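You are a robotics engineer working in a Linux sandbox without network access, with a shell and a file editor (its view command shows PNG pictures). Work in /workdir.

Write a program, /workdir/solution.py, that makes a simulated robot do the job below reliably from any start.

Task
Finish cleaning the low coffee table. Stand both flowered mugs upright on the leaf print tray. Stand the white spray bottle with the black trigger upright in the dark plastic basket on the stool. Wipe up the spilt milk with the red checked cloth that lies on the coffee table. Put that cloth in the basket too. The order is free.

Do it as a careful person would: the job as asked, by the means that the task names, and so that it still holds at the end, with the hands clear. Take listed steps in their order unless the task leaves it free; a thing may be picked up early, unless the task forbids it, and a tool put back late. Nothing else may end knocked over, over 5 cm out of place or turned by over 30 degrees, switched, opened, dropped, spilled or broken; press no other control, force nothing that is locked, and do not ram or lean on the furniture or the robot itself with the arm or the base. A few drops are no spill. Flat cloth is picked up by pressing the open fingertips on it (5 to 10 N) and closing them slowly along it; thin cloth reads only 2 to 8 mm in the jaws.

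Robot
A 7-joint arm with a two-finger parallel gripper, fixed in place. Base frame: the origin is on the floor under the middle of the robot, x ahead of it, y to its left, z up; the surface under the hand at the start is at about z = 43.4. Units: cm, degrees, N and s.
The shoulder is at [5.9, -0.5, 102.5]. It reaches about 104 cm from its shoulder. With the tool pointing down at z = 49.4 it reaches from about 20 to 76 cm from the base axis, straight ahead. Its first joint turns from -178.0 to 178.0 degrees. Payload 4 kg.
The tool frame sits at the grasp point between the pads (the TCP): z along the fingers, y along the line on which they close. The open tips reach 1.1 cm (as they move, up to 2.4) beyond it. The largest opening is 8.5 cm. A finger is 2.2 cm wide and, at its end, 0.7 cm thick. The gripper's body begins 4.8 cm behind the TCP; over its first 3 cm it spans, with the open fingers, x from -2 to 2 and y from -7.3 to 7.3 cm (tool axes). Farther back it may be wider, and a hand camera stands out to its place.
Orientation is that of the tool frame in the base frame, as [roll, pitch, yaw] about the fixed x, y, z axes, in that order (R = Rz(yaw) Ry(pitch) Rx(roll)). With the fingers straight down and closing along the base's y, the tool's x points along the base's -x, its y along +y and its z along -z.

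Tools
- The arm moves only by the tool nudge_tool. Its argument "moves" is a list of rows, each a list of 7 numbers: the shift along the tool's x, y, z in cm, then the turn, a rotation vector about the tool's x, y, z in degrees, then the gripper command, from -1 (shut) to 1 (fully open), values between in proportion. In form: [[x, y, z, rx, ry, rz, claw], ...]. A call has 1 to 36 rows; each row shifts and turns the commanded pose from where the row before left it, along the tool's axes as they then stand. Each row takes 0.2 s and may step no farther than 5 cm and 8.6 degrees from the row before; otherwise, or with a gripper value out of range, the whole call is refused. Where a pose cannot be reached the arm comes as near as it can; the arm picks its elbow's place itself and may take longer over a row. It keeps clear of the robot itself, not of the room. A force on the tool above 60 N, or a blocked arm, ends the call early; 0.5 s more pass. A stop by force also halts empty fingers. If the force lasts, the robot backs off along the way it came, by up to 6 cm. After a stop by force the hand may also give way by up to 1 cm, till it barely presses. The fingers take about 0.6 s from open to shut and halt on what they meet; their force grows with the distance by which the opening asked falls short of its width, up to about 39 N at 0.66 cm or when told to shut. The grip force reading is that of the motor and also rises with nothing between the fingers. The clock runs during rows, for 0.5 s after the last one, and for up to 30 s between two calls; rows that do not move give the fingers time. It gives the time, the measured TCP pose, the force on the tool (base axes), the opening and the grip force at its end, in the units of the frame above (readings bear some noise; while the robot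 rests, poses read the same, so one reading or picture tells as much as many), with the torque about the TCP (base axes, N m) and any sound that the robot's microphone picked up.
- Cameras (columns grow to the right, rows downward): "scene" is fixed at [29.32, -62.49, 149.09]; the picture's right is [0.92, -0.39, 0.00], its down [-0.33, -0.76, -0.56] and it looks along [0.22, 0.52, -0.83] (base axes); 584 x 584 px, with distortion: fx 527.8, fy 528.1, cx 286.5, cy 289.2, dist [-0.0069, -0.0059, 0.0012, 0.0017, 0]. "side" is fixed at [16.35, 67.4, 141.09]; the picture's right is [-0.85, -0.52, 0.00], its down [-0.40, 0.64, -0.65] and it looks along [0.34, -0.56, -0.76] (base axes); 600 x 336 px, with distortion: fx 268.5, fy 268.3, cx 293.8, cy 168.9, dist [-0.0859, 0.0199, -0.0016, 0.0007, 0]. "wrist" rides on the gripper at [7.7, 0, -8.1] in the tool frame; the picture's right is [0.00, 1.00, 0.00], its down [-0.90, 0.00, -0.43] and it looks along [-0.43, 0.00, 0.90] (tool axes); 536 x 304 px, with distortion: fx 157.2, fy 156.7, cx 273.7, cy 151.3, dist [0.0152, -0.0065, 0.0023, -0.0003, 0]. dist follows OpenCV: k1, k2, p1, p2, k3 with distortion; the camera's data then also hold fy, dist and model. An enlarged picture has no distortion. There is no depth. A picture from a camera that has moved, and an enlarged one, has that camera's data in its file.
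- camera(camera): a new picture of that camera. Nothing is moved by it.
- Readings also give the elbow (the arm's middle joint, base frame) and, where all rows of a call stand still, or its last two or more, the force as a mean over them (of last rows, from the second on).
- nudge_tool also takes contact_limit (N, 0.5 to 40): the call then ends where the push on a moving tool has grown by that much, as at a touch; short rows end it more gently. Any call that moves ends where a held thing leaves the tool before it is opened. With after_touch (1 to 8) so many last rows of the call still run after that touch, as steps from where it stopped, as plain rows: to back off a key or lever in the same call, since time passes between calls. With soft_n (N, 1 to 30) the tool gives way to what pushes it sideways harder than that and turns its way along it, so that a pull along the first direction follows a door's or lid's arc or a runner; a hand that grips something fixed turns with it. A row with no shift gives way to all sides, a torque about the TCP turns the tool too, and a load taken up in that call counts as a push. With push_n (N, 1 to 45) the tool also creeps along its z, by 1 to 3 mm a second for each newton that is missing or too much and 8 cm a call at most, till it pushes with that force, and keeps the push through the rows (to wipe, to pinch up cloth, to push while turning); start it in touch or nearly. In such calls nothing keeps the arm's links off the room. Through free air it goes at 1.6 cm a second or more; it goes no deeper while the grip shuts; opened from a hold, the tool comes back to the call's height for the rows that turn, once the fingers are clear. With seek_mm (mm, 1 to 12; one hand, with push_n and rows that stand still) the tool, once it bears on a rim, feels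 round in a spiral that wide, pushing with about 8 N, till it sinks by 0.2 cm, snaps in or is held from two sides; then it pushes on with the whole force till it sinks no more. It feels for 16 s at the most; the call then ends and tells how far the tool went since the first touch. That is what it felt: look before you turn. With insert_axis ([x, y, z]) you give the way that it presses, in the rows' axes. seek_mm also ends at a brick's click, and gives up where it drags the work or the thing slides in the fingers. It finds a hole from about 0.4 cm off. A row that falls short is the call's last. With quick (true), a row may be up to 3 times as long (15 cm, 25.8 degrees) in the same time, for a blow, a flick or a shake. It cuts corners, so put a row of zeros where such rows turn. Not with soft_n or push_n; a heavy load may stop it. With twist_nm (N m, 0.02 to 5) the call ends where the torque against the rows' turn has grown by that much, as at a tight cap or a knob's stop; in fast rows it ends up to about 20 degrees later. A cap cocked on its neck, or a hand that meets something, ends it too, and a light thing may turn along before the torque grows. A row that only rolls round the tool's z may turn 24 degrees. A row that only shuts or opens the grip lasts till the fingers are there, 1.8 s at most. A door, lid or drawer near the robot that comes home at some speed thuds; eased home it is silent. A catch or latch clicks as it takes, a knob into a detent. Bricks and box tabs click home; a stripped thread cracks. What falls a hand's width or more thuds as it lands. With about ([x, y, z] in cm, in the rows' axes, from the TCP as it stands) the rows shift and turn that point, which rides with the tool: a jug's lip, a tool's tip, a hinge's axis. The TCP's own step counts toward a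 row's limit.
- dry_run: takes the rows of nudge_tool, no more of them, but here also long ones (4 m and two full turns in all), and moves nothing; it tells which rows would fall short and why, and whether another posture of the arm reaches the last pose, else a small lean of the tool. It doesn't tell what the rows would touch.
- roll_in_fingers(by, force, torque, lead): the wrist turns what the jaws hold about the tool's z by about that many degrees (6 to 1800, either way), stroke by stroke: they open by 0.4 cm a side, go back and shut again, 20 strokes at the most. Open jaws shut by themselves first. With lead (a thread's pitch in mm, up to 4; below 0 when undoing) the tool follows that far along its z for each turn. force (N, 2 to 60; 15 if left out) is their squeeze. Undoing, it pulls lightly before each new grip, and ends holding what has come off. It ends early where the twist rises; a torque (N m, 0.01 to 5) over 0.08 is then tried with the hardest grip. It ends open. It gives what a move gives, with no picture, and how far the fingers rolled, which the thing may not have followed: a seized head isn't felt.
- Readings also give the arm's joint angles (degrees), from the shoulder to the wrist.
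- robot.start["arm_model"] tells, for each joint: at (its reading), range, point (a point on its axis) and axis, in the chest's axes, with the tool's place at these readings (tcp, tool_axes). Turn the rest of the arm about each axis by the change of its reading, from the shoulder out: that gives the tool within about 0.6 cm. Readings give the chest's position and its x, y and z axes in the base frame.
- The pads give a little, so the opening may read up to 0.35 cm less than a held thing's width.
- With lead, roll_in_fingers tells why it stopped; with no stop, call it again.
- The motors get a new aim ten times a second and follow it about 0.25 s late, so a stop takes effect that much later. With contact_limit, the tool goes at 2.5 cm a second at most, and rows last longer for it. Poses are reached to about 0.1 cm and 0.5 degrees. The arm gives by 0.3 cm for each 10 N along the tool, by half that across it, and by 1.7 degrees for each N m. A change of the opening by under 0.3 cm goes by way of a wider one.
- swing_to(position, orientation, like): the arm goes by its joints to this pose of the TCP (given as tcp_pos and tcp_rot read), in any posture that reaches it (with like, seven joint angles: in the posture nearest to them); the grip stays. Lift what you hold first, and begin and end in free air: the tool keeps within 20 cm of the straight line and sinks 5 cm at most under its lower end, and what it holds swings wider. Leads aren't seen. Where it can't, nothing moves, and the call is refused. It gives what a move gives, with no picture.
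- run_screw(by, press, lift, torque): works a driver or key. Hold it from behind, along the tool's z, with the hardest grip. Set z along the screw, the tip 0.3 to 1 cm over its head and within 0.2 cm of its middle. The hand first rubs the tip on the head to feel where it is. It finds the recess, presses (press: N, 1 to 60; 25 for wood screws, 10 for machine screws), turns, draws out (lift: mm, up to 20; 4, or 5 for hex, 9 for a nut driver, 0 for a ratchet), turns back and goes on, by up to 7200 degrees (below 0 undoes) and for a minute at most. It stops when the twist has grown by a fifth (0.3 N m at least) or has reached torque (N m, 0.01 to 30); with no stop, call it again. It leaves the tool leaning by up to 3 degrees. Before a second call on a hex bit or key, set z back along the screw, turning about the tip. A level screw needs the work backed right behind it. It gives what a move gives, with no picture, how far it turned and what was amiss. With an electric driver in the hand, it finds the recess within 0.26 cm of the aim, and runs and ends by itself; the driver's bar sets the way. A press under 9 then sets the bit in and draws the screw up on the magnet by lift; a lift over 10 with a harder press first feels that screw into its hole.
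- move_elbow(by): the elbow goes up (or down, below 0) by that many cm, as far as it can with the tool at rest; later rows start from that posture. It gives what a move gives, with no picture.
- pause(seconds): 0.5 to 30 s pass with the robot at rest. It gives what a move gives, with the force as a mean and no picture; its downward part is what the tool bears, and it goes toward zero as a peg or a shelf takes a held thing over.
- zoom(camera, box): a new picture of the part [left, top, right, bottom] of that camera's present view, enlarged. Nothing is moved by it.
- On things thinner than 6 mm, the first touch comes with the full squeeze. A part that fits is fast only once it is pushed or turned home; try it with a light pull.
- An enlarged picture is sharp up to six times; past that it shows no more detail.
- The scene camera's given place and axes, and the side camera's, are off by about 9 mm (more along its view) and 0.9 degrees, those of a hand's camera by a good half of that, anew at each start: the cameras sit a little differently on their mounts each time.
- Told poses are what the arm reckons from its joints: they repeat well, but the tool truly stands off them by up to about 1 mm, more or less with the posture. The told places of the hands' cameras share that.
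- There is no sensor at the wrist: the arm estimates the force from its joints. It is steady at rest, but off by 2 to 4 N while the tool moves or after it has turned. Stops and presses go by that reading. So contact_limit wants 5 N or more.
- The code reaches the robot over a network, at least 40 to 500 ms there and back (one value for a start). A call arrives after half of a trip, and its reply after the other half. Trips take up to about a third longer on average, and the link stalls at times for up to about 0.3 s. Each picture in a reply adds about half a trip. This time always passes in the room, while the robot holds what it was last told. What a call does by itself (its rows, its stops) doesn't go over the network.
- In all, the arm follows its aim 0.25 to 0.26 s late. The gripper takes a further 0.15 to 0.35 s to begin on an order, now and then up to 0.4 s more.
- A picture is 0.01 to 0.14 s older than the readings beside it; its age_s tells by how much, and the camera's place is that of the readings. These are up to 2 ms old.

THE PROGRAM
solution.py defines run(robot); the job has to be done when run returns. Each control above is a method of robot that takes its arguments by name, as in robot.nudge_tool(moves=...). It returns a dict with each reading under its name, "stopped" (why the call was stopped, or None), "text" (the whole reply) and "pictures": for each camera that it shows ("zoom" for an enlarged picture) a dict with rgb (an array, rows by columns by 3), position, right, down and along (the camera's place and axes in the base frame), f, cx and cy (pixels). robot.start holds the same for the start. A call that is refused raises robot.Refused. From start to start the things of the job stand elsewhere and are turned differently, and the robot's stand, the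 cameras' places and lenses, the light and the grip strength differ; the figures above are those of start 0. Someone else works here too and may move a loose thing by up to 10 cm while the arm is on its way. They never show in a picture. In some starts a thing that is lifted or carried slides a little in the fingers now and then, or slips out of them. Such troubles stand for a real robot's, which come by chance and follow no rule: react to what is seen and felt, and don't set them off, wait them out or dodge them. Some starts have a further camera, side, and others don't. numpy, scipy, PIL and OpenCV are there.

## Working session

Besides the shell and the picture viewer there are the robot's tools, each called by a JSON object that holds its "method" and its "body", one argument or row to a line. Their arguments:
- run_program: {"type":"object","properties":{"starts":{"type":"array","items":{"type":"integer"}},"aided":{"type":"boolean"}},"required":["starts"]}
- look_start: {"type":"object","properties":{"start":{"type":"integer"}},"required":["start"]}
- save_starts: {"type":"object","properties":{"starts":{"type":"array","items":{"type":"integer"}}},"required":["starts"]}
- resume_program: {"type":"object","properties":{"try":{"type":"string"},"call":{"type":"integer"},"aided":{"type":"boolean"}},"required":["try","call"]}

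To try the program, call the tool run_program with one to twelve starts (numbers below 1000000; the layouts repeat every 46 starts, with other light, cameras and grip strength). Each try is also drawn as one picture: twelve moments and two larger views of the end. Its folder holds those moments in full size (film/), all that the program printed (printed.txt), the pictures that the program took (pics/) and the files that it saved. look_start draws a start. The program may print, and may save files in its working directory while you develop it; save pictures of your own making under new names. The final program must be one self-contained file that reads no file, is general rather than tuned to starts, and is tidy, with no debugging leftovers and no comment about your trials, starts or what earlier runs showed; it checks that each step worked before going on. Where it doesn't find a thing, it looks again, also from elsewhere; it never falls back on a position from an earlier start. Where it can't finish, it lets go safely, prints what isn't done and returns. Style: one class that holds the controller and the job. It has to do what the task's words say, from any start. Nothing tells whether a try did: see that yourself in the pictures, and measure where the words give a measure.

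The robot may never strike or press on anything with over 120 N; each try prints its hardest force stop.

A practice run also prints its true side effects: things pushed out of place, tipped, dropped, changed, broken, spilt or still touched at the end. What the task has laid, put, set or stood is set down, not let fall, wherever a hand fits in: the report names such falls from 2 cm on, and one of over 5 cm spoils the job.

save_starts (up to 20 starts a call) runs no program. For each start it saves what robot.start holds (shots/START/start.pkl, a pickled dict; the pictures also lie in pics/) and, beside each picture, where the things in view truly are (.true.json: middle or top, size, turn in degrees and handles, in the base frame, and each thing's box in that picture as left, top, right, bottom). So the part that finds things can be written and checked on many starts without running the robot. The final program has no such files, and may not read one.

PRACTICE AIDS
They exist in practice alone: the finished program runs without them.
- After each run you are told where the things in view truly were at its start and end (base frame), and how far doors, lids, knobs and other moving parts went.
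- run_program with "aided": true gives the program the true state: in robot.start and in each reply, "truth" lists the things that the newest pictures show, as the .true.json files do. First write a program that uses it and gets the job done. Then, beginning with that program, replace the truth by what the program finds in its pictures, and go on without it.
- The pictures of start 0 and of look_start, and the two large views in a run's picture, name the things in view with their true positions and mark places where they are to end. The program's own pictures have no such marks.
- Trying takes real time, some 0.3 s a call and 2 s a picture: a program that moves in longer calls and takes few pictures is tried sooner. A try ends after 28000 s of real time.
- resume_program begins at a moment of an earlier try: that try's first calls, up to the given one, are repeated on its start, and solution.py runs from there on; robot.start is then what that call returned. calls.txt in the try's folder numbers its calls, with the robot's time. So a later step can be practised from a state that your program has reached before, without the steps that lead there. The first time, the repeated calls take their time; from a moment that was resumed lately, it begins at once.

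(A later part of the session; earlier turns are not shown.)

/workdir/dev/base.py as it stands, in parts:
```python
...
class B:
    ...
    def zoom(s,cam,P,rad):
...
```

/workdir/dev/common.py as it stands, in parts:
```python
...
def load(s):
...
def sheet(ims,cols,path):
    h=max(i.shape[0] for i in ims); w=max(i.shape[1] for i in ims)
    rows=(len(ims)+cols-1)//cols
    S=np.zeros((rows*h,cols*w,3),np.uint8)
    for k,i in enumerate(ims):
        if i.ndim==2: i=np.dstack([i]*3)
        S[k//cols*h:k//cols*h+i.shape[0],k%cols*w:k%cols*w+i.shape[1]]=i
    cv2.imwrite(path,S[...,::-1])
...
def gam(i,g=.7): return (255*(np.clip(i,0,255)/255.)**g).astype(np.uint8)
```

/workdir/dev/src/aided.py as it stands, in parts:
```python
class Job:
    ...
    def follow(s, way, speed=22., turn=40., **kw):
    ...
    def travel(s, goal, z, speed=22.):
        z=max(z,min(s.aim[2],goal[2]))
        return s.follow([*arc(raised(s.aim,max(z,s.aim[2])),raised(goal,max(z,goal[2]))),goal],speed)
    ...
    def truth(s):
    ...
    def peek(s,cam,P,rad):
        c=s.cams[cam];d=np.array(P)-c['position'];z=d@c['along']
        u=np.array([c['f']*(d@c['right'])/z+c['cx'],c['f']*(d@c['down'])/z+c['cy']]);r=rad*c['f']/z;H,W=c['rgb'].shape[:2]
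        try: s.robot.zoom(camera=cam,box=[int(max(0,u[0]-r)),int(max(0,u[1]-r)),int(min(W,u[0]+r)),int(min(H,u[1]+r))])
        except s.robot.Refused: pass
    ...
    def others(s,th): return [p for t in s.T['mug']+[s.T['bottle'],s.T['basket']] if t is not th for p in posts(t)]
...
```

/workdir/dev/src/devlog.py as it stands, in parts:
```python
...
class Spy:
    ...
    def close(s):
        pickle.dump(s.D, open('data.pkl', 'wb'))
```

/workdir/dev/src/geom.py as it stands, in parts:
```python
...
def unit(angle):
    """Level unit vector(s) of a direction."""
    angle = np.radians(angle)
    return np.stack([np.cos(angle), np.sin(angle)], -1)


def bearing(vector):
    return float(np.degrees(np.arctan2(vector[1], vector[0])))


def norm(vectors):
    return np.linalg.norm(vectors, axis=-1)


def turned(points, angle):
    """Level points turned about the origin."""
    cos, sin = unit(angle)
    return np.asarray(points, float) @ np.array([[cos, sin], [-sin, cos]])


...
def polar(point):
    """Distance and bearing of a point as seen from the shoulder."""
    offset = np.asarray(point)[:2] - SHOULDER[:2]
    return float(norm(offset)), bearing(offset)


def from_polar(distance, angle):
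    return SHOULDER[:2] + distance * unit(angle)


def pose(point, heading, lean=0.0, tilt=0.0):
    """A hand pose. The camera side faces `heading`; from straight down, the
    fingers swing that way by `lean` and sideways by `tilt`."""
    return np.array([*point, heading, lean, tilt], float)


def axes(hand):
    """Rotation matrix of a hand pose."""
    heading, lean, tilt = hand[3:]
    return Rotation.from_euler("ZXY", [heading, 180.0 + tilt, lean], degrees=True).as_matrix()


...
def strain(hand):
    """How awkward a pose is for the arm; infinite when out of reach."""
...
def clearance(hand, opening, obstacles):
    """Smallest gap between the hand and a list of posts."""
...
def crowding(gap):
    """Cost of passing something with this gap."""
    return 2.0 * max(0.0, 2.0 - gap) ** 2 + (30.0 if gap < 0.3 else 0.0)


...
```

```bash
cd /workdir && cat dev/src/devlog.py dev/src/aided.py dev/src/exp1.py dev/common.py dev/show.py
```

```text
import pickle, sys as _sys, time as _time
class Spy:
    def __init__(s, robot):
        s._r = robot; s.start = robot.start; s.Refused = robot.Refused
        s.f = open('log.txt', 'w'); s.D = []; s.last = robot.start; s.n = 0; s.seen = {}
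        for c, p in robot.start.get('pictures', {}).items(): s.keep('start_' + c, p, robot.start, c)
    def keep(s, tag, p, o, cam):
        s.D.append(dict(n=s.n, tag=tag, cam=cam, pic=dict(p), reading={k: v for k, v in s.last.items() if k not in ('pictures', 'truth')}, truth=o.get('truth')))
    def note(s, *a):
        print('   #', *a, file=s.f, flush=True)
    def __getattr__(s, name):
        def call(**kw):
            fr = _sys._getframe(1); st = []
            while fr and fr.f_code.co_name != 'run':
                st.append(fr.f_code.co_name); fr = fr.f_back
            tag = '/'.join(st[::-1])
            try: o = getattr(s._r, name)(**kw)
            except s.Refused as e:
                print('REFUSED', name, tag, e, file=s.f, flush=True); raise
            s.n += 1
            opt = {k: v for k, v in kw.items() if k not in ('moves', 'position', 'orientation', 'like')}
            if 'tcp_pos' in o and name != 'camera':
                s.last = o
                known = ('time', 'tcp_', 'force', 'moment', 'gripper_', 'joint', 'elbow', 'chest')
                extra = [l for l in o['text'].split('\n') if not l.startswith(known)]
                print(s.n, tag, len(kw.get('moves', [])), opt or '', 't', o['time'], o['tcp_pos'], o['tcp_rot'], 'F', o['force'], 'w', o['gripper_width'], o['gripper_force'], 'j', [round(j) for j in o['joint angles']], '|'.join(extra), file=s.f, flush=True)
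            else:
                print(s.n, tag, name, opt, o['text'][:200] if name == 'dry_run' else '', file=s.f, flush=True)
            for c, p in o.get('pictures', {}).items(): s.keep(tag, p, o, kw.get('camera', c))
            return o
        return call
    def close(s):
        pickle.dump(s.D, open('data.pkl', 'wb'))

class Job:
    def __init__(s, robot):
        s.robot=robot; s.reading=robot.start; s.claw=1.0; s.aim=s.measured()
        w=robot.start['pictures']['wrist']; s.cams=robot.start['pictures']
        s.T={}
    def measured(s):
        return pose_of(s.reading['tcp_pos'], Rotation.from_euler('xyz', s.reading['tcp_rot'], degrees=True).as_matrix())
    def follow(s, way, speed=22., turn=40., **kw):
        way=np.array([s.aim,*way]); way[:,3]=np.unwrap(way[:,3],period=360)
        d=np.diff(way,axis=0)
        cost=np.maximum(norm(d[:,:3])/speed,norm(d[:,3:])/turn)/0.2
        run=np.r_[0,np.cumsum(cost+1e-9)]
        n=max(1,int(np.ceil(run[-1])))
        steps=np.ones(n) if speed<5 else np.convolve(np.ones(n),np.ones(3))
        marks=np.r_[0,np.cumsum(steps)]/steps.sum()*run[-1]
        P=np.stack([np.interp(marks,run,c) for c in way.T],-1)
        rows=[]
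        for a,b in zip(P,P[1:]):
            A=axes(a)
            rows.append(np.r_[A.T@(b[:3]-a[:3]),Rotation.from_matrix(A.T@axes(b)).as_rotvec(degrees=True),s.claw].tolist())
        for i in range(0,len(rows),36):
            s.reading=s.robot.nudge_tool(moves=rows[i:i+36],**kw)
            if s.reading['stopped']: break
        m=s.measured()
        s.aim=P[-1] if not s.reading['stopped'] and norm(m[:3]-P[-1,:3])<.3 and norm(wrap(m[3:]-P[-1,3:]))<1 else m
        return s.reading['stopped']
    def travel(s, goal, z, speed=22.):
        z=max(z,min(s.aim[2],goal[2]))
        return s.follow([*arc(raised(s.aim,max(z,s.aim[2])),raised(goal,max(z,goal[2]))),goal],speed)
    def grip(s, w, rows=1, **kw):
        c=2*w/8.5-1
        s.reading=s.robot.nudge_tool(moves=[[0]*6+[float(v)] for v in np.r_[np.linspace(s.claw,c,rows+1)[1:],c,c]],**kw); s.claw=c
        return s.reading['gripper_width']
    def truth(s):
        o=s.robot.camera(camera='wrist'); T={'mug':[]}
        for t in o['truth']:
            c=np.array(t.get('centre',t.get('top')))
            k={'flowered mug':'mug','spray bottle':'bottle','leaf print tray':'tray','plastic basket':'basket','checked cloth':'cloth'}.get(t['name'])
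            if not k: continue
            th=SimpleNamespace(kind=k,xy=c[:2],yaw=t.get('yaw',0)+{'bottle':180,'basket':90}.get(k,0),z=t.get('foot_top_z',[43.4])[0],tilt=t.get('tilt',0))
            if k=='mug': th.xy=th.xy-1.95*unit(th.yaw); T[k].append(th)
            else: T[k]=th
        if len(T['mug'])<2: 
            old=s.T.get('mug',[])
            if len(T['mug'])==1 and old: T['mug'].append(max(old,key=lambda m:norm(m.xy-T['mug'][0].xy)))
            else: T['mug']=old
        s.T.update(T)
        s.robot.note([(t.kind,t.xy.round(1).tolist(),t.z,t.yaw,t.tilt) for t in T['mug']+[v for k,v in T.items() if k!='mug']])
    def peek(s,cam,P,rad):
        c=s.cams[cam];d=np.array(P)-c['position'];z=d@c['along']
        u=np.array([c['f']*(d@c['right'])/z+c['cx'],c['f']*(d@c['down'])/z+c['cy']]);r=rad*c['f']/z;H,W=c['rgb'].shape[:2]
        try: s.robot.zoom(camera=cam,box=[int(max(0,u[0]-r)),int(max(0,u[1]-r)),int(min(W,u[0]+r)),int(min(H,u[1]+r))])
        except s.robot.Refused: pass
    def over(s,xy,z):
        r,a=polar(xy);best=[]
        for lean in range(0,41,4):
            for dr in range(-24,25,2):
                h=pose([*from_polar(r+dr,a),z],a,lean);h[:3]-=axes(h)@HAND_CAMERA
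                best.append((abs(lean-12)*.25+abs(dr)+strain(h)+(100 if polar(h)[0]<30 else 0),h))
        s.travel(min(best,key=lambda c:c[0])[1],72)
    def others(s,th): return [p for t in s.T['mug']+[s.T['bottle'],s.T['basket']] if t is not th for p in posts(t)]
    def places(s,th,lean,rel):
        obs=s.others(th);out=[]
        D=s.T['tray' if th.kind=='mug' else 'basket']
        for side in(1,-1):
            xy=D.xy+side*(6.3 if th.kind=='mug' else 5.2)*unit(D.yaw)
            if th.kind=='mug' and any(norm(m.xy-xy)<8 for m in s.T['mug'] if m is not th): continue
            z=TRAY_FLOOR_Z+5.7 if th.kind=='mug' else BASKET_FLOOR_Z+20.4
            for hd in range(-120,121,10):
                h=pose([*xy,z],polar(xy)[1]+hd,lean);c=strain(h)
                if c==np.inf: continue
                c+=crowding(clearance(h,8.5 if th.kind=='mug' else 5,obs))
                c+=6*max(0,-side*unit(h[3]+rel)@unit(D.yaw))
                out.append((c,h))
        return min(out,key=lambda c:c[0]) if out else (np.inf,None)
    def plan(s,th):
        obs=s.others(th);C=[]
        for lean in range(0,46,5):
            if th.kind=='mug': opts=[(r,0) for r in(-50,-30,-15,0,15,30,50,130,150,165,180,195,210,230)]
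            else: opts=[(r,t) for r in(0,180) for t in range(-18,19,1)]
            cand=[]
            for rel,tilt in opts:
                h=pose([*th.xy,th.z+(5.7 if th.kind=='mug' else 20.4)],th.yaw-rel,lean,tilt);c=strain(h)
                if c==np.inf: continue
                c+=crowding(clearance(h,8.5,obs))+lean*.1+abs(tilt)*.5+2*np.sin(np.radians(rel))**2
                cand.append((c,h,rel))
            for c,h,rel in sorted(cand,key=lambda c:c[0])[:3]:
                C.append((c+s.places(th,lean,rel)[0],h,rel))
        return min(C,key=lambda c:c[0])
    def move(s,kind,xy):
        pick=lambda xy:min(s.T['mug'],key=lambda m:norm(m.xy-xy)) if kind=='mug' else s.T['bottle']
        s.over(xy,81 if kind=='mug' else 90);s.truth()
        for k in range(3):
            th=pick(xy);xy=th.xy
            if th.tilt>10: print('LYING',kind);return True
            c,h,rel=s.plan(th);s.robot.note('plan',round(c,1),h.round(1),rel)
            s.travel(raised(h,h[2]+8),72 if k==0 or kind=='bottle' else 58);s.truth()
            if norm(pick(xy).xy-xy)<.3: break
            print('moved',kind,(pick(xy).xy-xy).round(1))
        s.follow([raised(h,h[2]+4.6)],10)
        if s.follow([h],2.5,contact_limit=12): print('stop on descent',s.aim[2]-h[2])
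        s.truth()
        w=s.grip(6.9 if kind=='mug' else 1.5,3 if kind=='mug' else 8);w=s.grip(0);s.truth()
        if kind=='bottle': s.peek('scene',s.aim[:3]-[0,0,5],18)
        def lost(where):
            print('LOST',kind,where,s.reading['stopped'],s.aim.round(1));s.robot.pause(seconds=2);s.truth();s.peek('scene',s.aim[:3]-[0,0,8],22);s.grip(8.5);s.follow([raised(s.aim,max(75,s.aim[2]))]);return False
        if w<1: return lost('grasp')
        z=h[2]+(11 if kind=='mug' else 15.5)
        if s.follow([raised(h,z)],12): return lost('lift')
        s.truth();th=pick(s.aim[:2]);g=s.places(th,h[4],rel)[1]
        for k in range(3):
            if s.travel(raised(g,z),z,15): return lost('carry')
            s.truth();th=pick(s.aim[:2]);g2=s.places(th,h[4],rel)[1]
            if norm(g2[:2]-g[:2])<.5: break
            print('target moved',kind,(g2-g).round(1));g=g2
        if s.follow([raised(g,g[2]+3)],8): return lost('lower')
        s.truth()
        for k in range(3):
            z0=s.aim[2]
            s.follow([raised(g,g[2]-.6)],1.2,contact_limit=6)
            if s.aim[2]<g[2]+.3 or z0-s.aim[2]<.3: break
        print(kind,'lean',h[4:],'w',w,s.reading['gripper_width'],'touch',round(s.aim[2]-g[2],2))
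        s.truth()
        s.grip(8.5 if kind=='mug' else 6,4)
        s.follow([raised(g,g[2]+8)],10);s.claw=1.
        s.over(g[:2],85 if kind=='mug' else 90);s.truth()
        return True
    def work(s):
        a=polar(s.aim)[1];h=pose([*from_polar(55,a),92],a,15)
        s.reading=s.robot.swing_to(position=h[:3].tolist(),orientation=Rotation.from_matrix(axes(h)).as_euler('xyz',degrees=True).tolist(),like=[a,29,0,94,0,42,0]);s.aim=h
        s.truth()
        for k in range(3):
            if s.move('bottle',s.T['bottle'].xy): break
        for m in list(s.T['mug']):
            for k in range(3):
                if s.move('mug',m.xy if k==0 else s.aim[:2]): break
        cl=[t for t in s.robot.start['truth'] if t['name']=='checked cloth'][0];oc=np.array(cl['own_corners'])[:,:2]
        u=oc[0]+oc[1]-oc[2]-oc[3];u/=norm(u);milk=np.array(cl['centre'][:2])+19.5*u+1.5*turned(u,90)
        s.over(milk,78);s.truth();s.robot.zoom(camera='wrist',box=[194,35,354,195])
        s.over(s.T['cloth'].xy,85);s.truth()
        for k in range(3):
            c=s.T['cloth'].xy;h=pose([*c,50],polar(c)[1])
            s.travel(raised(h,56),72 if k==0 else 56);s.truth()
            if norm(s.T['cloth'].xy-c)>1: print('cloth moved');continue
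            s.follow([raised(h,47)],10);s.follow([raised(h,44.3)],2,contact_limit=7)
            w=s.grip(0,16,push_n=8);s.aim=s.measured()
            st=s.follow([raised(h,66)],12);s.truth()
            print('cloth w',w,s.reading['gripper_width'],st)
            if not st and s.reading['gripper_width']>.08: break
            s.grip(8.5)
        best=min((pose([*milk,66],polar(milk)[1],l) for l in range(0,40,5)),key=lambda h:h[4]*.1+strain(pose([*(milk+5*unit(h[3])),46],h[3],h[4])))
        st=s.travel(best,66,15);s.follow([raised(best,49)],10);s.follow([raised(best,45.7)],2,contact_limit=6)
        th=np.linspace(0,4*360,100);pts=milk+np.minimum(th/(3*360),1)[:,None]*5*unit(th)
        st=s.follow([np.r_[q,s.aim[2:]] for q in [*pts,milk-8*u]],7,push_n=6);print('wipe',best[4],st,s.reading['gripper_width'])
        st=s.follow([raised(s.aim,78)],12);s.truth();s.peek('scene',[*milk,44],15)
        B=s.T['basket'];side=-np.sign((s.T['bottle'].xy-B.xy)@unit(B.yaw));xy=B.xy+side*4.8*unit(B.yaw)
        obs=s.others(None)
        g=min((pose([*xy,53],B.yaw+d,l) for d in(-110,-100,-90,-80,-70,-60,-45,45,60,70,80,90,100,110) for l in range(0,45,5)),key=lambda h:strain(h)+h[4]*.1+crowding(clearance(h,3,obs))+abs(abs(wrap(h[3]-B.yaw))-90)*.05)
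        st=s.travel(within_reach(raised(g,78)),78,15);s.truth();s.peek('scene',[*xy,60],24)
        st2=s.follow([raised(g,72),raised(g,58)],8);st3=s.follow([g],2.5,contact_limit=10)
        print('stow',g.round(0),round(clearance(g,3,obs),1),st,st2,st3,s.reading['gripper_width']);s.truth();s.peek('scene',[*xy,55],20)
        s.grip(3,3);s.follow([raised(g,72)],10);s.claw=1.;s.over(B.xy,90);s.truth();s.robot.zoom(camera='wrist',box=[177,16,370,209])
        for a in(-72,-36,0,36,72)[::1 if s.aim[1]<0 else -1]:
            s.travel(pose([*from_polar(55,a),92],a,15),85);s.truth()
def run(robot):
    spy=Spy(robot)
    try: Job(spy).work()
    finally: spy.close()
class Exp(Job):
    def st(s):
        s.truth(); return np.array([m.xy for m in sorted(s.T['mug'],key=lambda m:norm(m.xy-s.c0))][:1]+[s.T['bottle'].xy,s.T['tray'].xy])
    def work(s):
        a=polar(s.aim)[1];h=pose([*from_polar(55,a),92],a,15)
        cl=[t for t in s.robot.start['truth'] if t['name']=='checked cloth'][0];oc=np.array(cl['own_corners'])[:,:2]
        s.c0=c=np.array(cl['centre'][:2]);a=polar(c)[1];h=pose([*from_polar(55,a),85],a,15)
        s.reading=s.robot.swing_to(position=h[:3].tolist(),orientation=Rotation.from_matrix(axes(h)).as_euler('xyz',degrees=True).tolist(),like=[a,29,0,94,0,42,0]);s.aim=h
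        A=s.st()
        u=oc[0]+oc[1]-oc[2]-oc[3];u/=norm(u);v=turned(u,90)
        near_b=norm(A[1]-c)<18;near_m=norm(A[0]-c)<23
        d=u*near_b+v*near_m
        if norm(d)==0: d=u
        d=d/norm(d)
        obs=s.others(None)
        h=min((pose([*c,50],hd) for hd in range(0,360,15)),key=lambda h:strain(h)+crowding(clearance(raised(h,45),8.5,obs)-1))
        s.travel(raised(h,56),72);s.follow([raised(h,47)],10);s.follow([raised(h,44.3)],2,contact_limit=7)
        w=s.grip(0,12,push_n=8);s.aim=s.measured()
        s.follow([raised(h,47)],4);B=s.st();s.peek('scene',[*c,45],24)
        h[:2]+=9*d
        s.follow([raised(h,47)],4);C=s.st();s.peek('scene',[*c,45],24)
        r=s.follow([raised(h,72)],6);D=s.st();s.peek('scene',[*c,52],26)
        print(w,s.reading['gripper_width'],r,'mug,bottle,tray moved:',[norm(X-A).round(1).tolist() for X in(B,C,D)])
def run(robot):
    spy=Spy(robot)
    try: Exp(spy).work()
    finally: spy.close()
import pickle, json, numpy as np, cv2, glob, os
def load(s):
    d=pickle.load(open(f'/workdir/shots/{s}/start.pkl','rb'))
    th={}
    for c in d['pictures']:
        t=json.load(open(f'/workdir/shots/{s}/pics/000_{c}.true.json'))['things']
        for x in t:
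            key=(x['name'],tuple(x.get('centre',x.get('top'))))
            th[key]=x
    return d,list(th.values())
def sheet(ims,cols,path):
    h=max(i.shape[0] for i in ims); w=max(i.shape[1] for i in ims)
    rows=(len(ims)+cols-1)//cols
    S=np.zeros((rows*h,cols*w,3),np.uint8)
    for k,i in enumerate(ims):
        if i.ndim==2: i=np.dstack([i]*3)
        S[k//cols*h:k//cols*h+i.shape[0],k%cols*w:k%cols*w+i.shape[1]]=i
    cv2.imwrite(path,S[...,::-1])
def pic(path):
    p=json.load(open(path.replace('.png','.json')))
    for k in('position','right','down','along','dist'):
        if k in p: p[k]=np.array(p[k],float)
    p['rgb']=cv2.imread(path)[...,::-1].copy()
    return p
def proj(p,P):
    d=np.asarray(P,float)-p['position']
    z=d@p['along'];x=d@p['right']/z;y=d@p['down']/z
    k1,k2,p1,p2,k3=p.get('dist',np.zeros(5))
    r=x*x+y*y;s=1+k1*r+k2*r*r+k3*r**3
    return np.stack([p['f']*(x*s+2*p1*x*y+p2*(r+2*x*x))+p['cx'],p.get('fy',p['f'])*(y*s+p1*(r+2*y*y)+2*p2*x*y)+p['cy']],-1)
def rect(p,O,U,V,ur,vr,k=25,grid=True,gamma=0.6):
    u=np.arange(ur[0],ur[1],1/k);v=np.arange(vr[1],vr[0],-1/k)
    P=np.array(O)+u[None,:,None]*np.array(U)+v[:,None,None]*np.array(V)
    q=proj(p,P).astype(np.float32)
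    im=cv2.remap(p['rgb'],q[...,0],q[...,1],cv2.INTER_CUBIC)
    im=(255*(im/255.)**gamma).astype(np.uint8)
    if grid:
        for a in range(int(ur[0]),int(ur[1])+1):
            for b in range(int(vr[0]),int(vr[1])+1):
                cv2.circle(im,(int(round((a-ur[0])*k)),int(round((vr[1]-b)*k))),2 if a%5==0 and b%5==0 else 1,(255,0,0) if a%5==0 or b%5==0 else (255,255,0),-1)
    return im
STARTS=[1,3,4,5,9,12,15,17,18,22,23,34]
def data(s): return pickle.load(open(f'/workdir/runs/006_start{s}/data.pkl','rb'))
def gam(i,g=.7): return (255*(np.clip(i,0,255)/255.)**g).astype(np.uint8)
import sys
from common import *
run=glob.glob(f'/workdir/runs/{sys.argv[1]}*')[0]
fs=sorted(glob.glob(run+'/pics/*.png'))
lo,hi=int(sys.argv[2]),int(sys.argv[3]);w=int(sys.argv[4]) if len(sys.argv)>4 else 450
fs=[f for f in fs if lo<=int(os.path.basename(f).split('_')[0])<=hi]
ims=[]
for f in fs:
    i=cv2.imread(f)[...,::-1];i=cv2.resize(i,None,fx=w/i.shape[1],fy=w/i.shape[1],interpolation=cv2.INTER_AREA)
    i=(255*(i/255.)**0.75).astype(np.uint8)
    cv2.putText(i,os.path.basename(f)[:-4],(3,14),0,.5,(255,255,0),1);ims.append(i)
sheet(ims,int(sys.argv[5]) if len(sys.argv)>5 else 4,'/workdir/dev/a.png')
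```

```bash
cd /workdir && ls runs/008_start0 runs/008_start0/pics runs/008_start0/film && cat runs/008_start0/log.txt | cut -c1-330 && cat runs/008_start*/printed.txt; cd dev; python -c "
from common import *
d,T=load(0)
for t in T: print(t)
print(d.keys())
"
```

```text
runs/008_start0:
calls.txt
data.pkl
film
film.png
log.txt
pics
printed.txt
solution.py

runs/008_start0/film:
00_0s.png
01_7s.png
02_7s.png
03_13s.png
04_13s.png
05_25s.png
06_25s.png
07_32s.png
08_32s.png
09_39s.png
10_39s.png
11_40s.png

runs/008_start0/pics:
000_scene.json
000_scene.png
000_side.json
000_side.png
000_wrist.json
000_wrist.png
003_wrist.json
003_wrist.png
011_wrist.json
011_wrist.png
012_zoom.json
012_zoom.png
015_wrist.json
015_wrist.png
016_zoom.json
016_zoom.png
019_wrist.json
019_wrist.png
020_zoom.json
020_zoom.png
1 work 0  t 7.5 [60.81, -4.68, 84.95] [179.9, -14.8, -4.7] F [-5.2, 1.0, 6.6] w 8.51 0.1 j [0, 36, 8, 99, -9, 32, 8] 
2 work/st/truth camera {'camera': 'wrist'} 
   # [('mug', [44.1, 46.4], 43.4, -122.0, 0), ('mug', [59.2, 12.5], 43.4, -82.0, 0), ('tray', [67.6, 40.9], 43.4, 75.0, 0), ('bottle', [77.0, -1.7], 43.4, 90.0, 0), ('basket', [61.4, -43.3], 45.0, 171.0, 0), ('cloth', [57.4, -4.4], 43.4, 0, 0)]
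3 work/travel/follow 9  t 10.9 [57.34, -4.41, 55.98] [179.9, 0.0, 14.9] F [-4.5, -0.5, 8.0] w 8.51 0.1 j [-4, 71, 1, 87, -3, 22, 22] 
4 work/follow 7  t 13.3 [57.39, -4.38, 46.98] [179.9, -0.1, 14.9] F [-5.6, -0.3, 7.8] w 8.51 0.0 j [-4, 83, 1, 79, -3, 18, 22] 
5 work/follow 7 {'contact_limit': 7} t 15.8 [57.46, -4.37, 44.64] [179.9, -0.1, 14.9] F [0.1, 0.0, -0.1] w 8.51 0.9 j [-4, 86, 1, 76, -3, 18, 22] stopped in row 7: the force on the tool changed by as much as was asked; the commanded pose now lies on the row's line, as far along as the tool got
6 work/grip 14 {'push_n': 8} t 24.9 [57.77, -4.29, 45.95] [-179.8, -0.4, 15.0] F [1.0, 2.5, 7.9] w 0.61 3.9 j [-5, 84, 1, 77, -3, 18, 22] mean force: [1.73, 1.67, 9.17]
7 work/follow 2  t 26.8 [56.99, -4.5, 46.47] [179.9, 0.5, 14.9] F [1.5, -0.1, -1.2] w 0.19 39.0 j [-4, 83, 1, 79, -3, 18, 22] 
8 work/st/truth camera {'camera': 'wrist'} 
   # [('mug', [44.1, 46.4], 43.4, -122.0, 0), ('mug', [58.6, 10.2], 43.4, -82.0, 0), ('tray', [67.6, 40.9], 43.4, 75.0, 0), ('bottle', [77.0, -1.7], 43.4, 90.0, 0), ('basket', [61.4, -43.3], 45.0, 171.0, 0), ('cloth', [57.3, -4.2], 43.4, 0, 0)]
9 work/peek zoom {'camera': 'scene', 'box': [195, 208, 402, 415]} 
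10 work/follow 12  t 31.6 [56.91, -13.39, 46.97] [179.7, 0.1, 14.9] F [0.8, 2.3, -1.4] w 0.19 38.5 j [-15, 83, 0, 77, 1, 20, 29] 
11 work/st/truth camera {'camera': 'wrist'} 
   # [('mug', [44.1, 46.4], 43.4, -122.0, 0), ('mug', [57.5, 1.7], 43.4, -82.0, 0), ('tray', [67.6, 40.9], 43.4, 75.0, 0), ('bottle', [77.0, -1.7], 43.4, 90.0, 0), ('basket', [61.4, -43.3], 45.0, 171.0, 0), ('cloth', [57.2, -11.7], 43.4, 0, 0)]
12 work/peek zoom {'camera': 'scene', 'box': [195, 208, 402, 415]} 
13 work/follow 23  t 38.6 [56.84, -13.24, 72.0] [-180.0, -0.1, 14.9] F [1.0, 0.2, -2.4] w 0.19 38.8 j [-16, 53, -1, 90, 1, 37, 29] 
14 work/st/truth camera {'camera': 'wrist'} 
   # [('mug', [44.1, 46.4], 43.4, -122.0, 0), ('mug', [59.8, -12.6], 50.1, 164.0, 94), ('tray', [67.6, 40.9], 43.4, 75.0, 0), ('bottle', [77.0, -1.7], 43.4, 90.0, 0), ('basket', [61.4, -43.3], 45.0, 171.0, 0), ('cloth', [57.3, -14.2], 43.4, 0, 0)]
15 work/peek zoom {'camera': 'scene', 'box': [181, 177, 417, 412]} 
0.61 0.19 None mug,bottle,tray moved: [[2.4, 0.0, 0.0], [10.9, 0.0, 0.0], [25.2, 0.0, 0.0]]
0.24 0.24 None mug,bottle,tray moved: [[0.0, 3.7, 0.0], [0.0, 12.2, 0.0], [0.0, 19.0, 0.0]]
0.3 0.3 None mug,bottle,tray moved: [[2.5, 0.0, 0.0], [10.7, 0.0, 0.0], [23.4, 0.0, 0.0]]
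0.25 0.25 None mug,bottle,tray moved: [[0.0, 2.7, 0.0], [0.0, 10.9, 0.0], [0.0, 19.0, 0.0]]
0.19 0.19 None mug,bottle,tray moved: [[4.2, 2.7, 0.0], [7.7, 8.2, 0.0], [21.5, 14.8, 0.0]]
0.24 0.24 None mug,bottle,tray moved: [[0.0, 2.4, 0.0], [0.0, 11.0, 1.8], [0.0, 20.1, 1.8]]
0.58 0.29 None mug,bottle,tray moved: [[3.5, 0.0, 0.0], [11.9, 0.0, 0.0], [22.7, 0.0, 0.0]]
0.8 0.24 None mug,bottle,tray moved: [[0.0, 1.0, 0.0], [0.0, 6.5, 0.0], [0.0, 18.0, 0.0]]
0.2 0.2 None mug,bottle,tray moved: [[0.0, 1.8, 0.0], [0.0, 9.9, 0.0], [0.0, 24.2, 0.0]]
0.24 0.24 None mug,bottle,tray moved: [[0.0, 1.4, 0.0], [0.0, 6.8, 0.0], [0.0, 18.6, 0.0]]
{'name': 'flowered mug', 'centre': [43.1, 44.7, 47.7], 'size': [11.2, 7.3, 8.5], 'yaw': -122.0, 'tilt': 0, 'foot_top_z': [43.4, 51.9], 'handles': [[40.5, 40.6, 48.2]], 'box': [243, 259, 274, 287]}
{'name': 'leaf print tray', 'top': [67.6, 40.9, 43.7], 'size': [27.0, 13.6], 'yaw': 75.0}
{'name': 'flowered mug', 'centre': [59.5, 10.6, 47.7], 'size': [11.2, 7.3, 8.5], 'yaw': -82.0, 'tilt': 0, 'foot_top_z': [43.4, 51.9], 'handles': [[60.1, 5.7, 48.2]], 'box': [264, 175, 282, 201]}
{'name': 'spray bottle', 'centre': [77.0, -1.7, 52.0], 'size': [8.8, 8.8, 17.2], 'yaw': -90.0, 'tilt': 0, 'foot_top_z': [43.4, 60.6], 'box': [251, 138, 270, 167]}
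{'name': 'plastic basket', 'top': [61.4, -43.3, 45.3], 'size': [14.6, 21.4], 'yaw': 81.0}
{'name': 'checked cloth', 'centre': [57.4, -4.4, 43.7], 'corners': [[69.0, 8.3, 43.5], [44.9, 9.5, 43.5], [43.6, -16.2, 43.5], [69.6, -17.7, 43.5]], 'top_z': 46.7, 'own_corners': [[44.9, 9.5, 43.5], [43.6, -16.2, 43.5], [69.6, -17.7, 43.5], [69.0, 8.3, 43.5]], 'lies_open': 0.98, 'box': [261, 146, 333, 205]}
{'name': 'plastic basket', 'centre': [61.4, -43.3, 50.7], 'size': [19.6, 26.4, 11.5], 'yaw': 81.0, 'tilt': 0, 'foot_top_z': [45.0, 56.5], 'handles': [[73.9, -45.3, 55.8], [48.9, -41.3, 55.8]], 'box': [300, 90, 357, 138]}
{'name': 'black spray nozzle', 'centre': [77.0, 4.2, 64.0], 'handles': [[77.0, 4.2, 64.0]], 'moves': 'turns', 'axis': [0.0, 1.0, 0.0], 'pivot': [77.0, 4.1, 64.0], 'now': 90.0, 'shut_open': [0.0, 90.0]}
{'name': 'spray head', 'centre': [77.0, -0.9, 54.6], 'size': [8.9, 3.4, 20.8], 'yaw': -90.0, 'tilt': 0, 'foot_top_z': [44.2, 65.0], 'box': [247, 125, 263, 155]}
{'name': 'black spray trigger', 'centre': [77.0, 3.1, 60.6], 'handles': [[77.0, 3.7, 59.7]], 'moves': 'turns', 'axis': [-1.0, 0.0, 0.0], 'pivot': [77.0, 2.4, 63.3], 'now': -0.0, 'shut_open': [0.0, 22.0], 'box': [248, 137, 253, 147]}
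dict_keys(['stopped', 'text', 'time', 'tcp_pos', 'tcp_rot', 'force', 'moment', 'gripper_width', 'gripper_force', 'joint angles', 'elbow', 'chest position', 'chest axes', 'pictures', 'arm_model'])
```

View /workdir/start0/pics/000_scene.png

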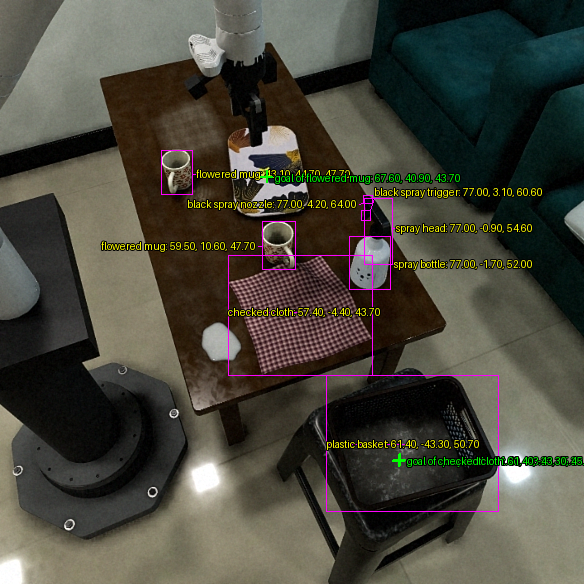

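```bash
cd /workdir/dev && python -c "
from common import *
ims=[]
for s in [0,3,20,23,5,22]:
    for f in sorted(glob.glob(f'/workdir/runs/008_start{s}/pics/*zoom.png')):
        i=cv2.imread(f)[...,::-1];i=gam(cv2.resize(i,(400,400),interpolation=cv2.INTER_AREA)).copy();cv2.putText(i,str(s),(3,14),0,.5,(255,255,0),1);ims.append(i)
sheet(ims[:12],3,'a.png');sheet(ims[12:],3,'b.png')
for s in range(36):
    d,T=load(s)
    cl=[t for t in T if t['name']=='checked cloth'][0];oc=np.array(cl['own_corners'])[:,:2];c=np.array(cl['centre'][:2])
    u=oc[0]+oc[1]-oc[2]-oc[3];u/=np.linalg.norm(u);v=np.array([-u[1],u[0]])
    out=[]
    for t in T:
        if t['name'] in('flowered mug','spray bottle'):
            p=np.array(t['centre'][:2]);y=np.radians(t['yaw'])
            if 'mug' in t['name']: p=p-1.95*np.array([np.cos(y),np.sin(y)])
            q=p-c
            if np.linalg.norm(q)<27: out.append((t['name'][-3:],round(q@u,1),round(q@v,1),round((t['yaw']-np.degrees(np.arctan2(u[1],u[0]))+180)%360-180)))
    print(s,cl['top_z'],cl['lies_open'],[tuple(map(lambda x:x if isinstance(x,str) else float(x),o)) for o in out])
"
```

```text
0 46.7 0.98 [('mug', -0.9, -17.0, 101.0), ('tle', -19.4, -3.8, 93.0)]
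1 43.7 1.0 [('mug', 24.3, -10.6, -155.0)]
2 43.7 1.0 [('tle', -19.7, -3.1, 92.0)]
3 45.4 1.0 [('mug', 3.3, -15.3, -175.0), ('tle', -19.6, -9.5, 92.0)]
4 43.7 1.0 [('tle', -19.6, -11.6, 92.0)]
5 45.6 1.0 [('mug', 3.7, -19.1, 69.0), ('tle', -16.4, 4.5, 90.0)]
6 43.7 1.0 [('tle', -19.9, -0.2, 92.0)]
7 43.7 1.0 [('tle', -19.5, -12.5, 92.0)]
8 43.7 1.0 [('tle', -19.4, -13.7, 92.0)]
9 44.9 1.0 [('mug', 10.4, -18.4, -171.0), ('tle', -24.2, 4.1, 92.0)]
10 43.9 1.0 [('mug', 6.6, -19.5, 96.0), ('tle', -20.2, -7.8, 90.0)]
11 43.7 1.0 [('tle', -19.9, 0.1, 92.0)]
12 43.7 1.0 [('tle', -23.7, 4.1, 92.0)]
13 45.5 1.0 [('tle', -13.4, 4.5, 91.0)]
14 45.1 1.0 [('tle', -24.2, 4.2, 92.0)]
15 43.7 1.0 [('tle', -19.5, -14.5, 92.0)]
16 43.7 1.0 [('mug', 4.1, -17.8, -164.0), ('tle', -19.8, -4.8, 92.0)]
17 43.7 1.0 [('tle', -19.6, -9.1, 92.0)]
18 45.8 1.0 [('mug', 3.1, -17.2, -126.0), ('tle', -19.9, 0.7, 92.0)]
19 43.7 1.0 [('mug', 9.2, -25.0, -7.0), ('tle', -19.7, -5.4, 92.0)]
20 44.6 1.0 [('mug', 9.2, -14.5, -147.0), ('tle', -19.8, -7.0, 92.0)]
21 43.7 1.0 [('tle', -19.5, -13.3, 92.0)]
22 45.1 1.0 [('mug', 9.5, -21.1, 169.0), ('tle', -14.6, 4.3, 92.0)]
23 47.5 0.87 [('mug', 15.6, -15.2, 113.0), ('tle', -14.5, 4.4, 95.0)]
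24 45.8 1.0 [('mug', 10.8, -15.6, 22.0), ('tle', -23.1, 4.3, 92.0)]
25 43.7 1.0 [('tle', -19.8, -2.5, 92.0)]
26 44.6 1.0 [('tle', -14.7, 4.7, 91.0)]
27 43.7 1.0 [('tle', -19.8, 0.7, 92.0)]
28 43.7 1.0 [('mug', -1.2, -24.5, 89.0), ('tle', -19.9, 0.0, 92.0)]
29 43.7 1.0 [('mug', 16.2, -19.3, 158.0), ('tle', -19.4, -12.7, 92.0)]
30 43.7 1.0 [('tle', -19.5, -14.0, 92.0)]
31 45.4 1.0 [('mug', 7.6, -16.4, -144.0), ('tle', -15.9, 4.6, 90.0)]
32 45.8 1.0 [('mug', 14.2, -20.3, 88.0), ('tle', -16.2, 4.3, 91.0)]
33 43.7 1.0 [('mug', 10.1, -22.3, 48.0), ('tle', -19.6, -10.8, 92.0)]
34 43.7 1.0 [('tle', -19.4, -13.6, 92.0)]
35 43.7 1.0 [('mug', 4.4, -22.1, 101.0), ('tle', -19.7, -6.1, 92.0)]
```

View /workdir/dev/a.png

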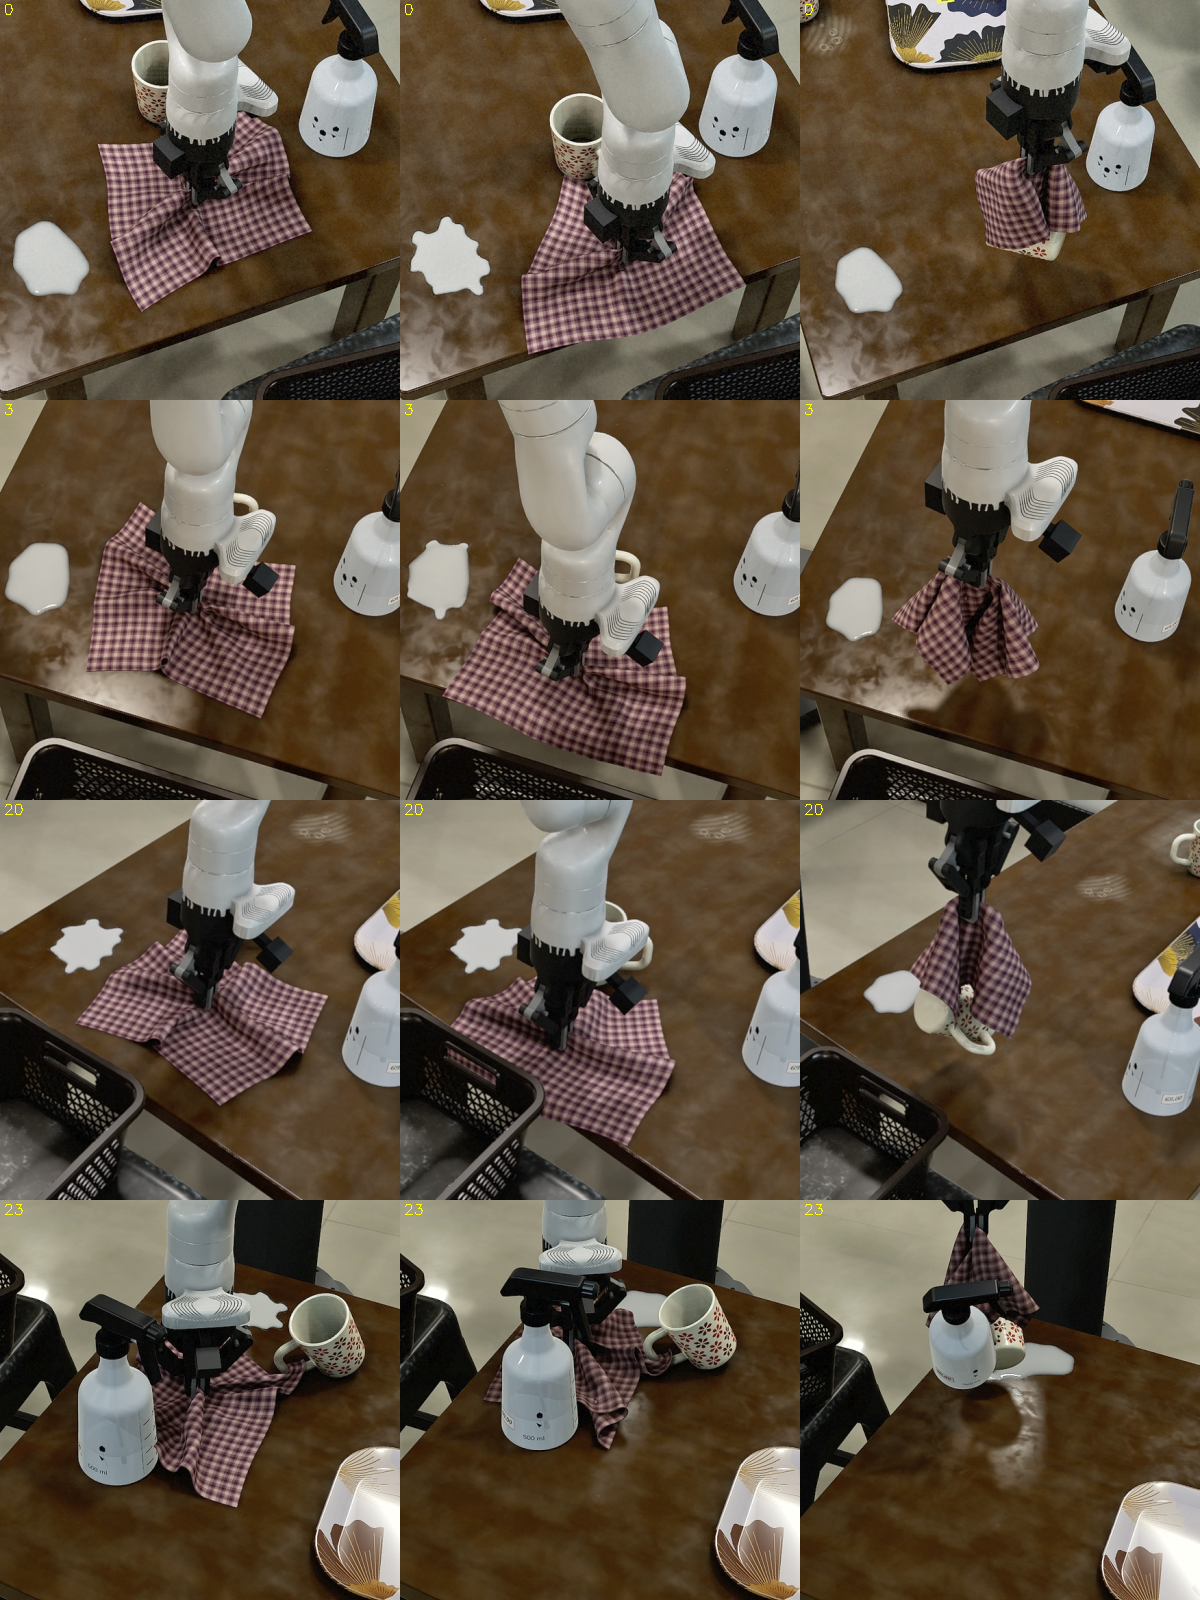

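```bash
cd /workdir/dev && cat > src/exp2.py <<'EOF'
def tip_reach(w):
    return 1.1+np.sqrt(5.75**2-(w/2-0.55)**2)-4.4
class Exp(Job):
    def st(s):
        s.truth(); t=s.pick(); return np.r_[t.xy,t.yaw,t.tilt,s.T['cloth'].xy]
    def work(s):
        cl=[t for t in s.robot.start['truth'] if t['name']=='checked cloth'][0];oc=np.array(cl['own_corners'])[:,:2]
        s.c0=c=np.array(cl['centre'][:2]);a=polar(c)[1];h=pose([*from_polar(55,a),85],a,15)
        s.reading=s.robot.swing_to(position=h[:3].tolist(),orientation=Rotation.from_matrix(axes(h)).as_euler('xyz',degrees=True).tolist(),like=[a,29,0,94,0,42,0]);s.aim=h
        s.truth()
        u=oc[0]+oc[1]-oc[2]-oc[3];u/=norm(u);v=turned(u,90)
        if norm(s.T['bottle'].xy-c)<18:
            s.pick=lambda:s.T['bottle'];d=u;R=4.4
        else:
            s.pick=lambda:min(s.T['mug'],key=lambda m:norm(m.xy-c));d=v;R=3.65
            if unit(s.pick().yaw)@v>.7: d=unit(s.pick().yaw);R=7
        th=s.pick();A=s.st();P=np.r_[th.xy+d*(R+3.2),43.7];TILT=22
        obs=s.others(th)
        def hand(w,hd,lean,z=0):
            sg=np.sign(axes(pose(P,hd))[:2,1]@d)
            h=min((pose(P,hd,lean,t) for t in(TILT,-TILT)),key=lambda h:axes(h)[2,1]*sg)
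            h[:3]=P+[0,0,z]-axes(h)@[-1.1*np.sign(lean),sg*(w/2+.75),tip_reach(w)]
            return h
        hd,lean=min(((bearing(d)+k,l) for k in(90,-90) for l in(0,10,20,30)),key=lambda o:strain(hand(6,*o))+o[1]*.3+crowding(clearance(hand(3,*o),3,obs)))
        s.claw=-1.
        s.travel(hand(0,hd,lean,12)+np.r_[3*d,0,0,0,0],72);s.follow([hand(0,hd,lean,2)],8);s.follow([hand(0,hd,lean,-.5)],2,contact_limit=10)
        z=s.aim[2]-hand(0,hd,lean)[2];B=s.st();s.peek('scene',P,16);s.peek('side',P,16)
        s.follow([hand(0,hd,lean,z-.5)],2);s.aim=hand(0,hd,lean,z-.5);F=[s.reading['force']];out=[B]
        for w0,w1 in((0,2.5),(2.5,5),(5,7.5)):
            W=np.linspace(w0,w1,8);rows=[]
            for a,b in zip(W,W[1:]):
                rows.append(np.r_[axes(s.aim).T@(hand(b,hd,lean)-hand(a,hd,lean))[:3],0,0,0,2*b/8.5-1].tolist())
            s.reading=s.robot.nudge_tool(moves=rows);s.claw=rows[-1][-1];s.aim=hand(w1,hd,lean,z-.5)
            F.append(s.reading['force']+[s.reading['gripper_width'],s.reading['gripper_force']]);out.append(s.st());s.peek('scene',P,16);s.peek('side',P,16)
        s.follow([hand(7.5,hd,lean,z-.1)+np.r_[5*d,0,0,0,0]],4);out.append(s.st());s.peek('scene',P,16);s.peek('side',P,16)
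        print(th.kind,lean,round(z,2),F);print([(X-A).round(1).tolist() for X in out])
def run(robot):
    spy=Spy(robot)
    try: Exp(spy).work()
    finally: spy.close()
EOF
cat src/geom.py src/devlog.py src/aided.py src/exp2.py > ../solution.py
```

```text
(no output)
```

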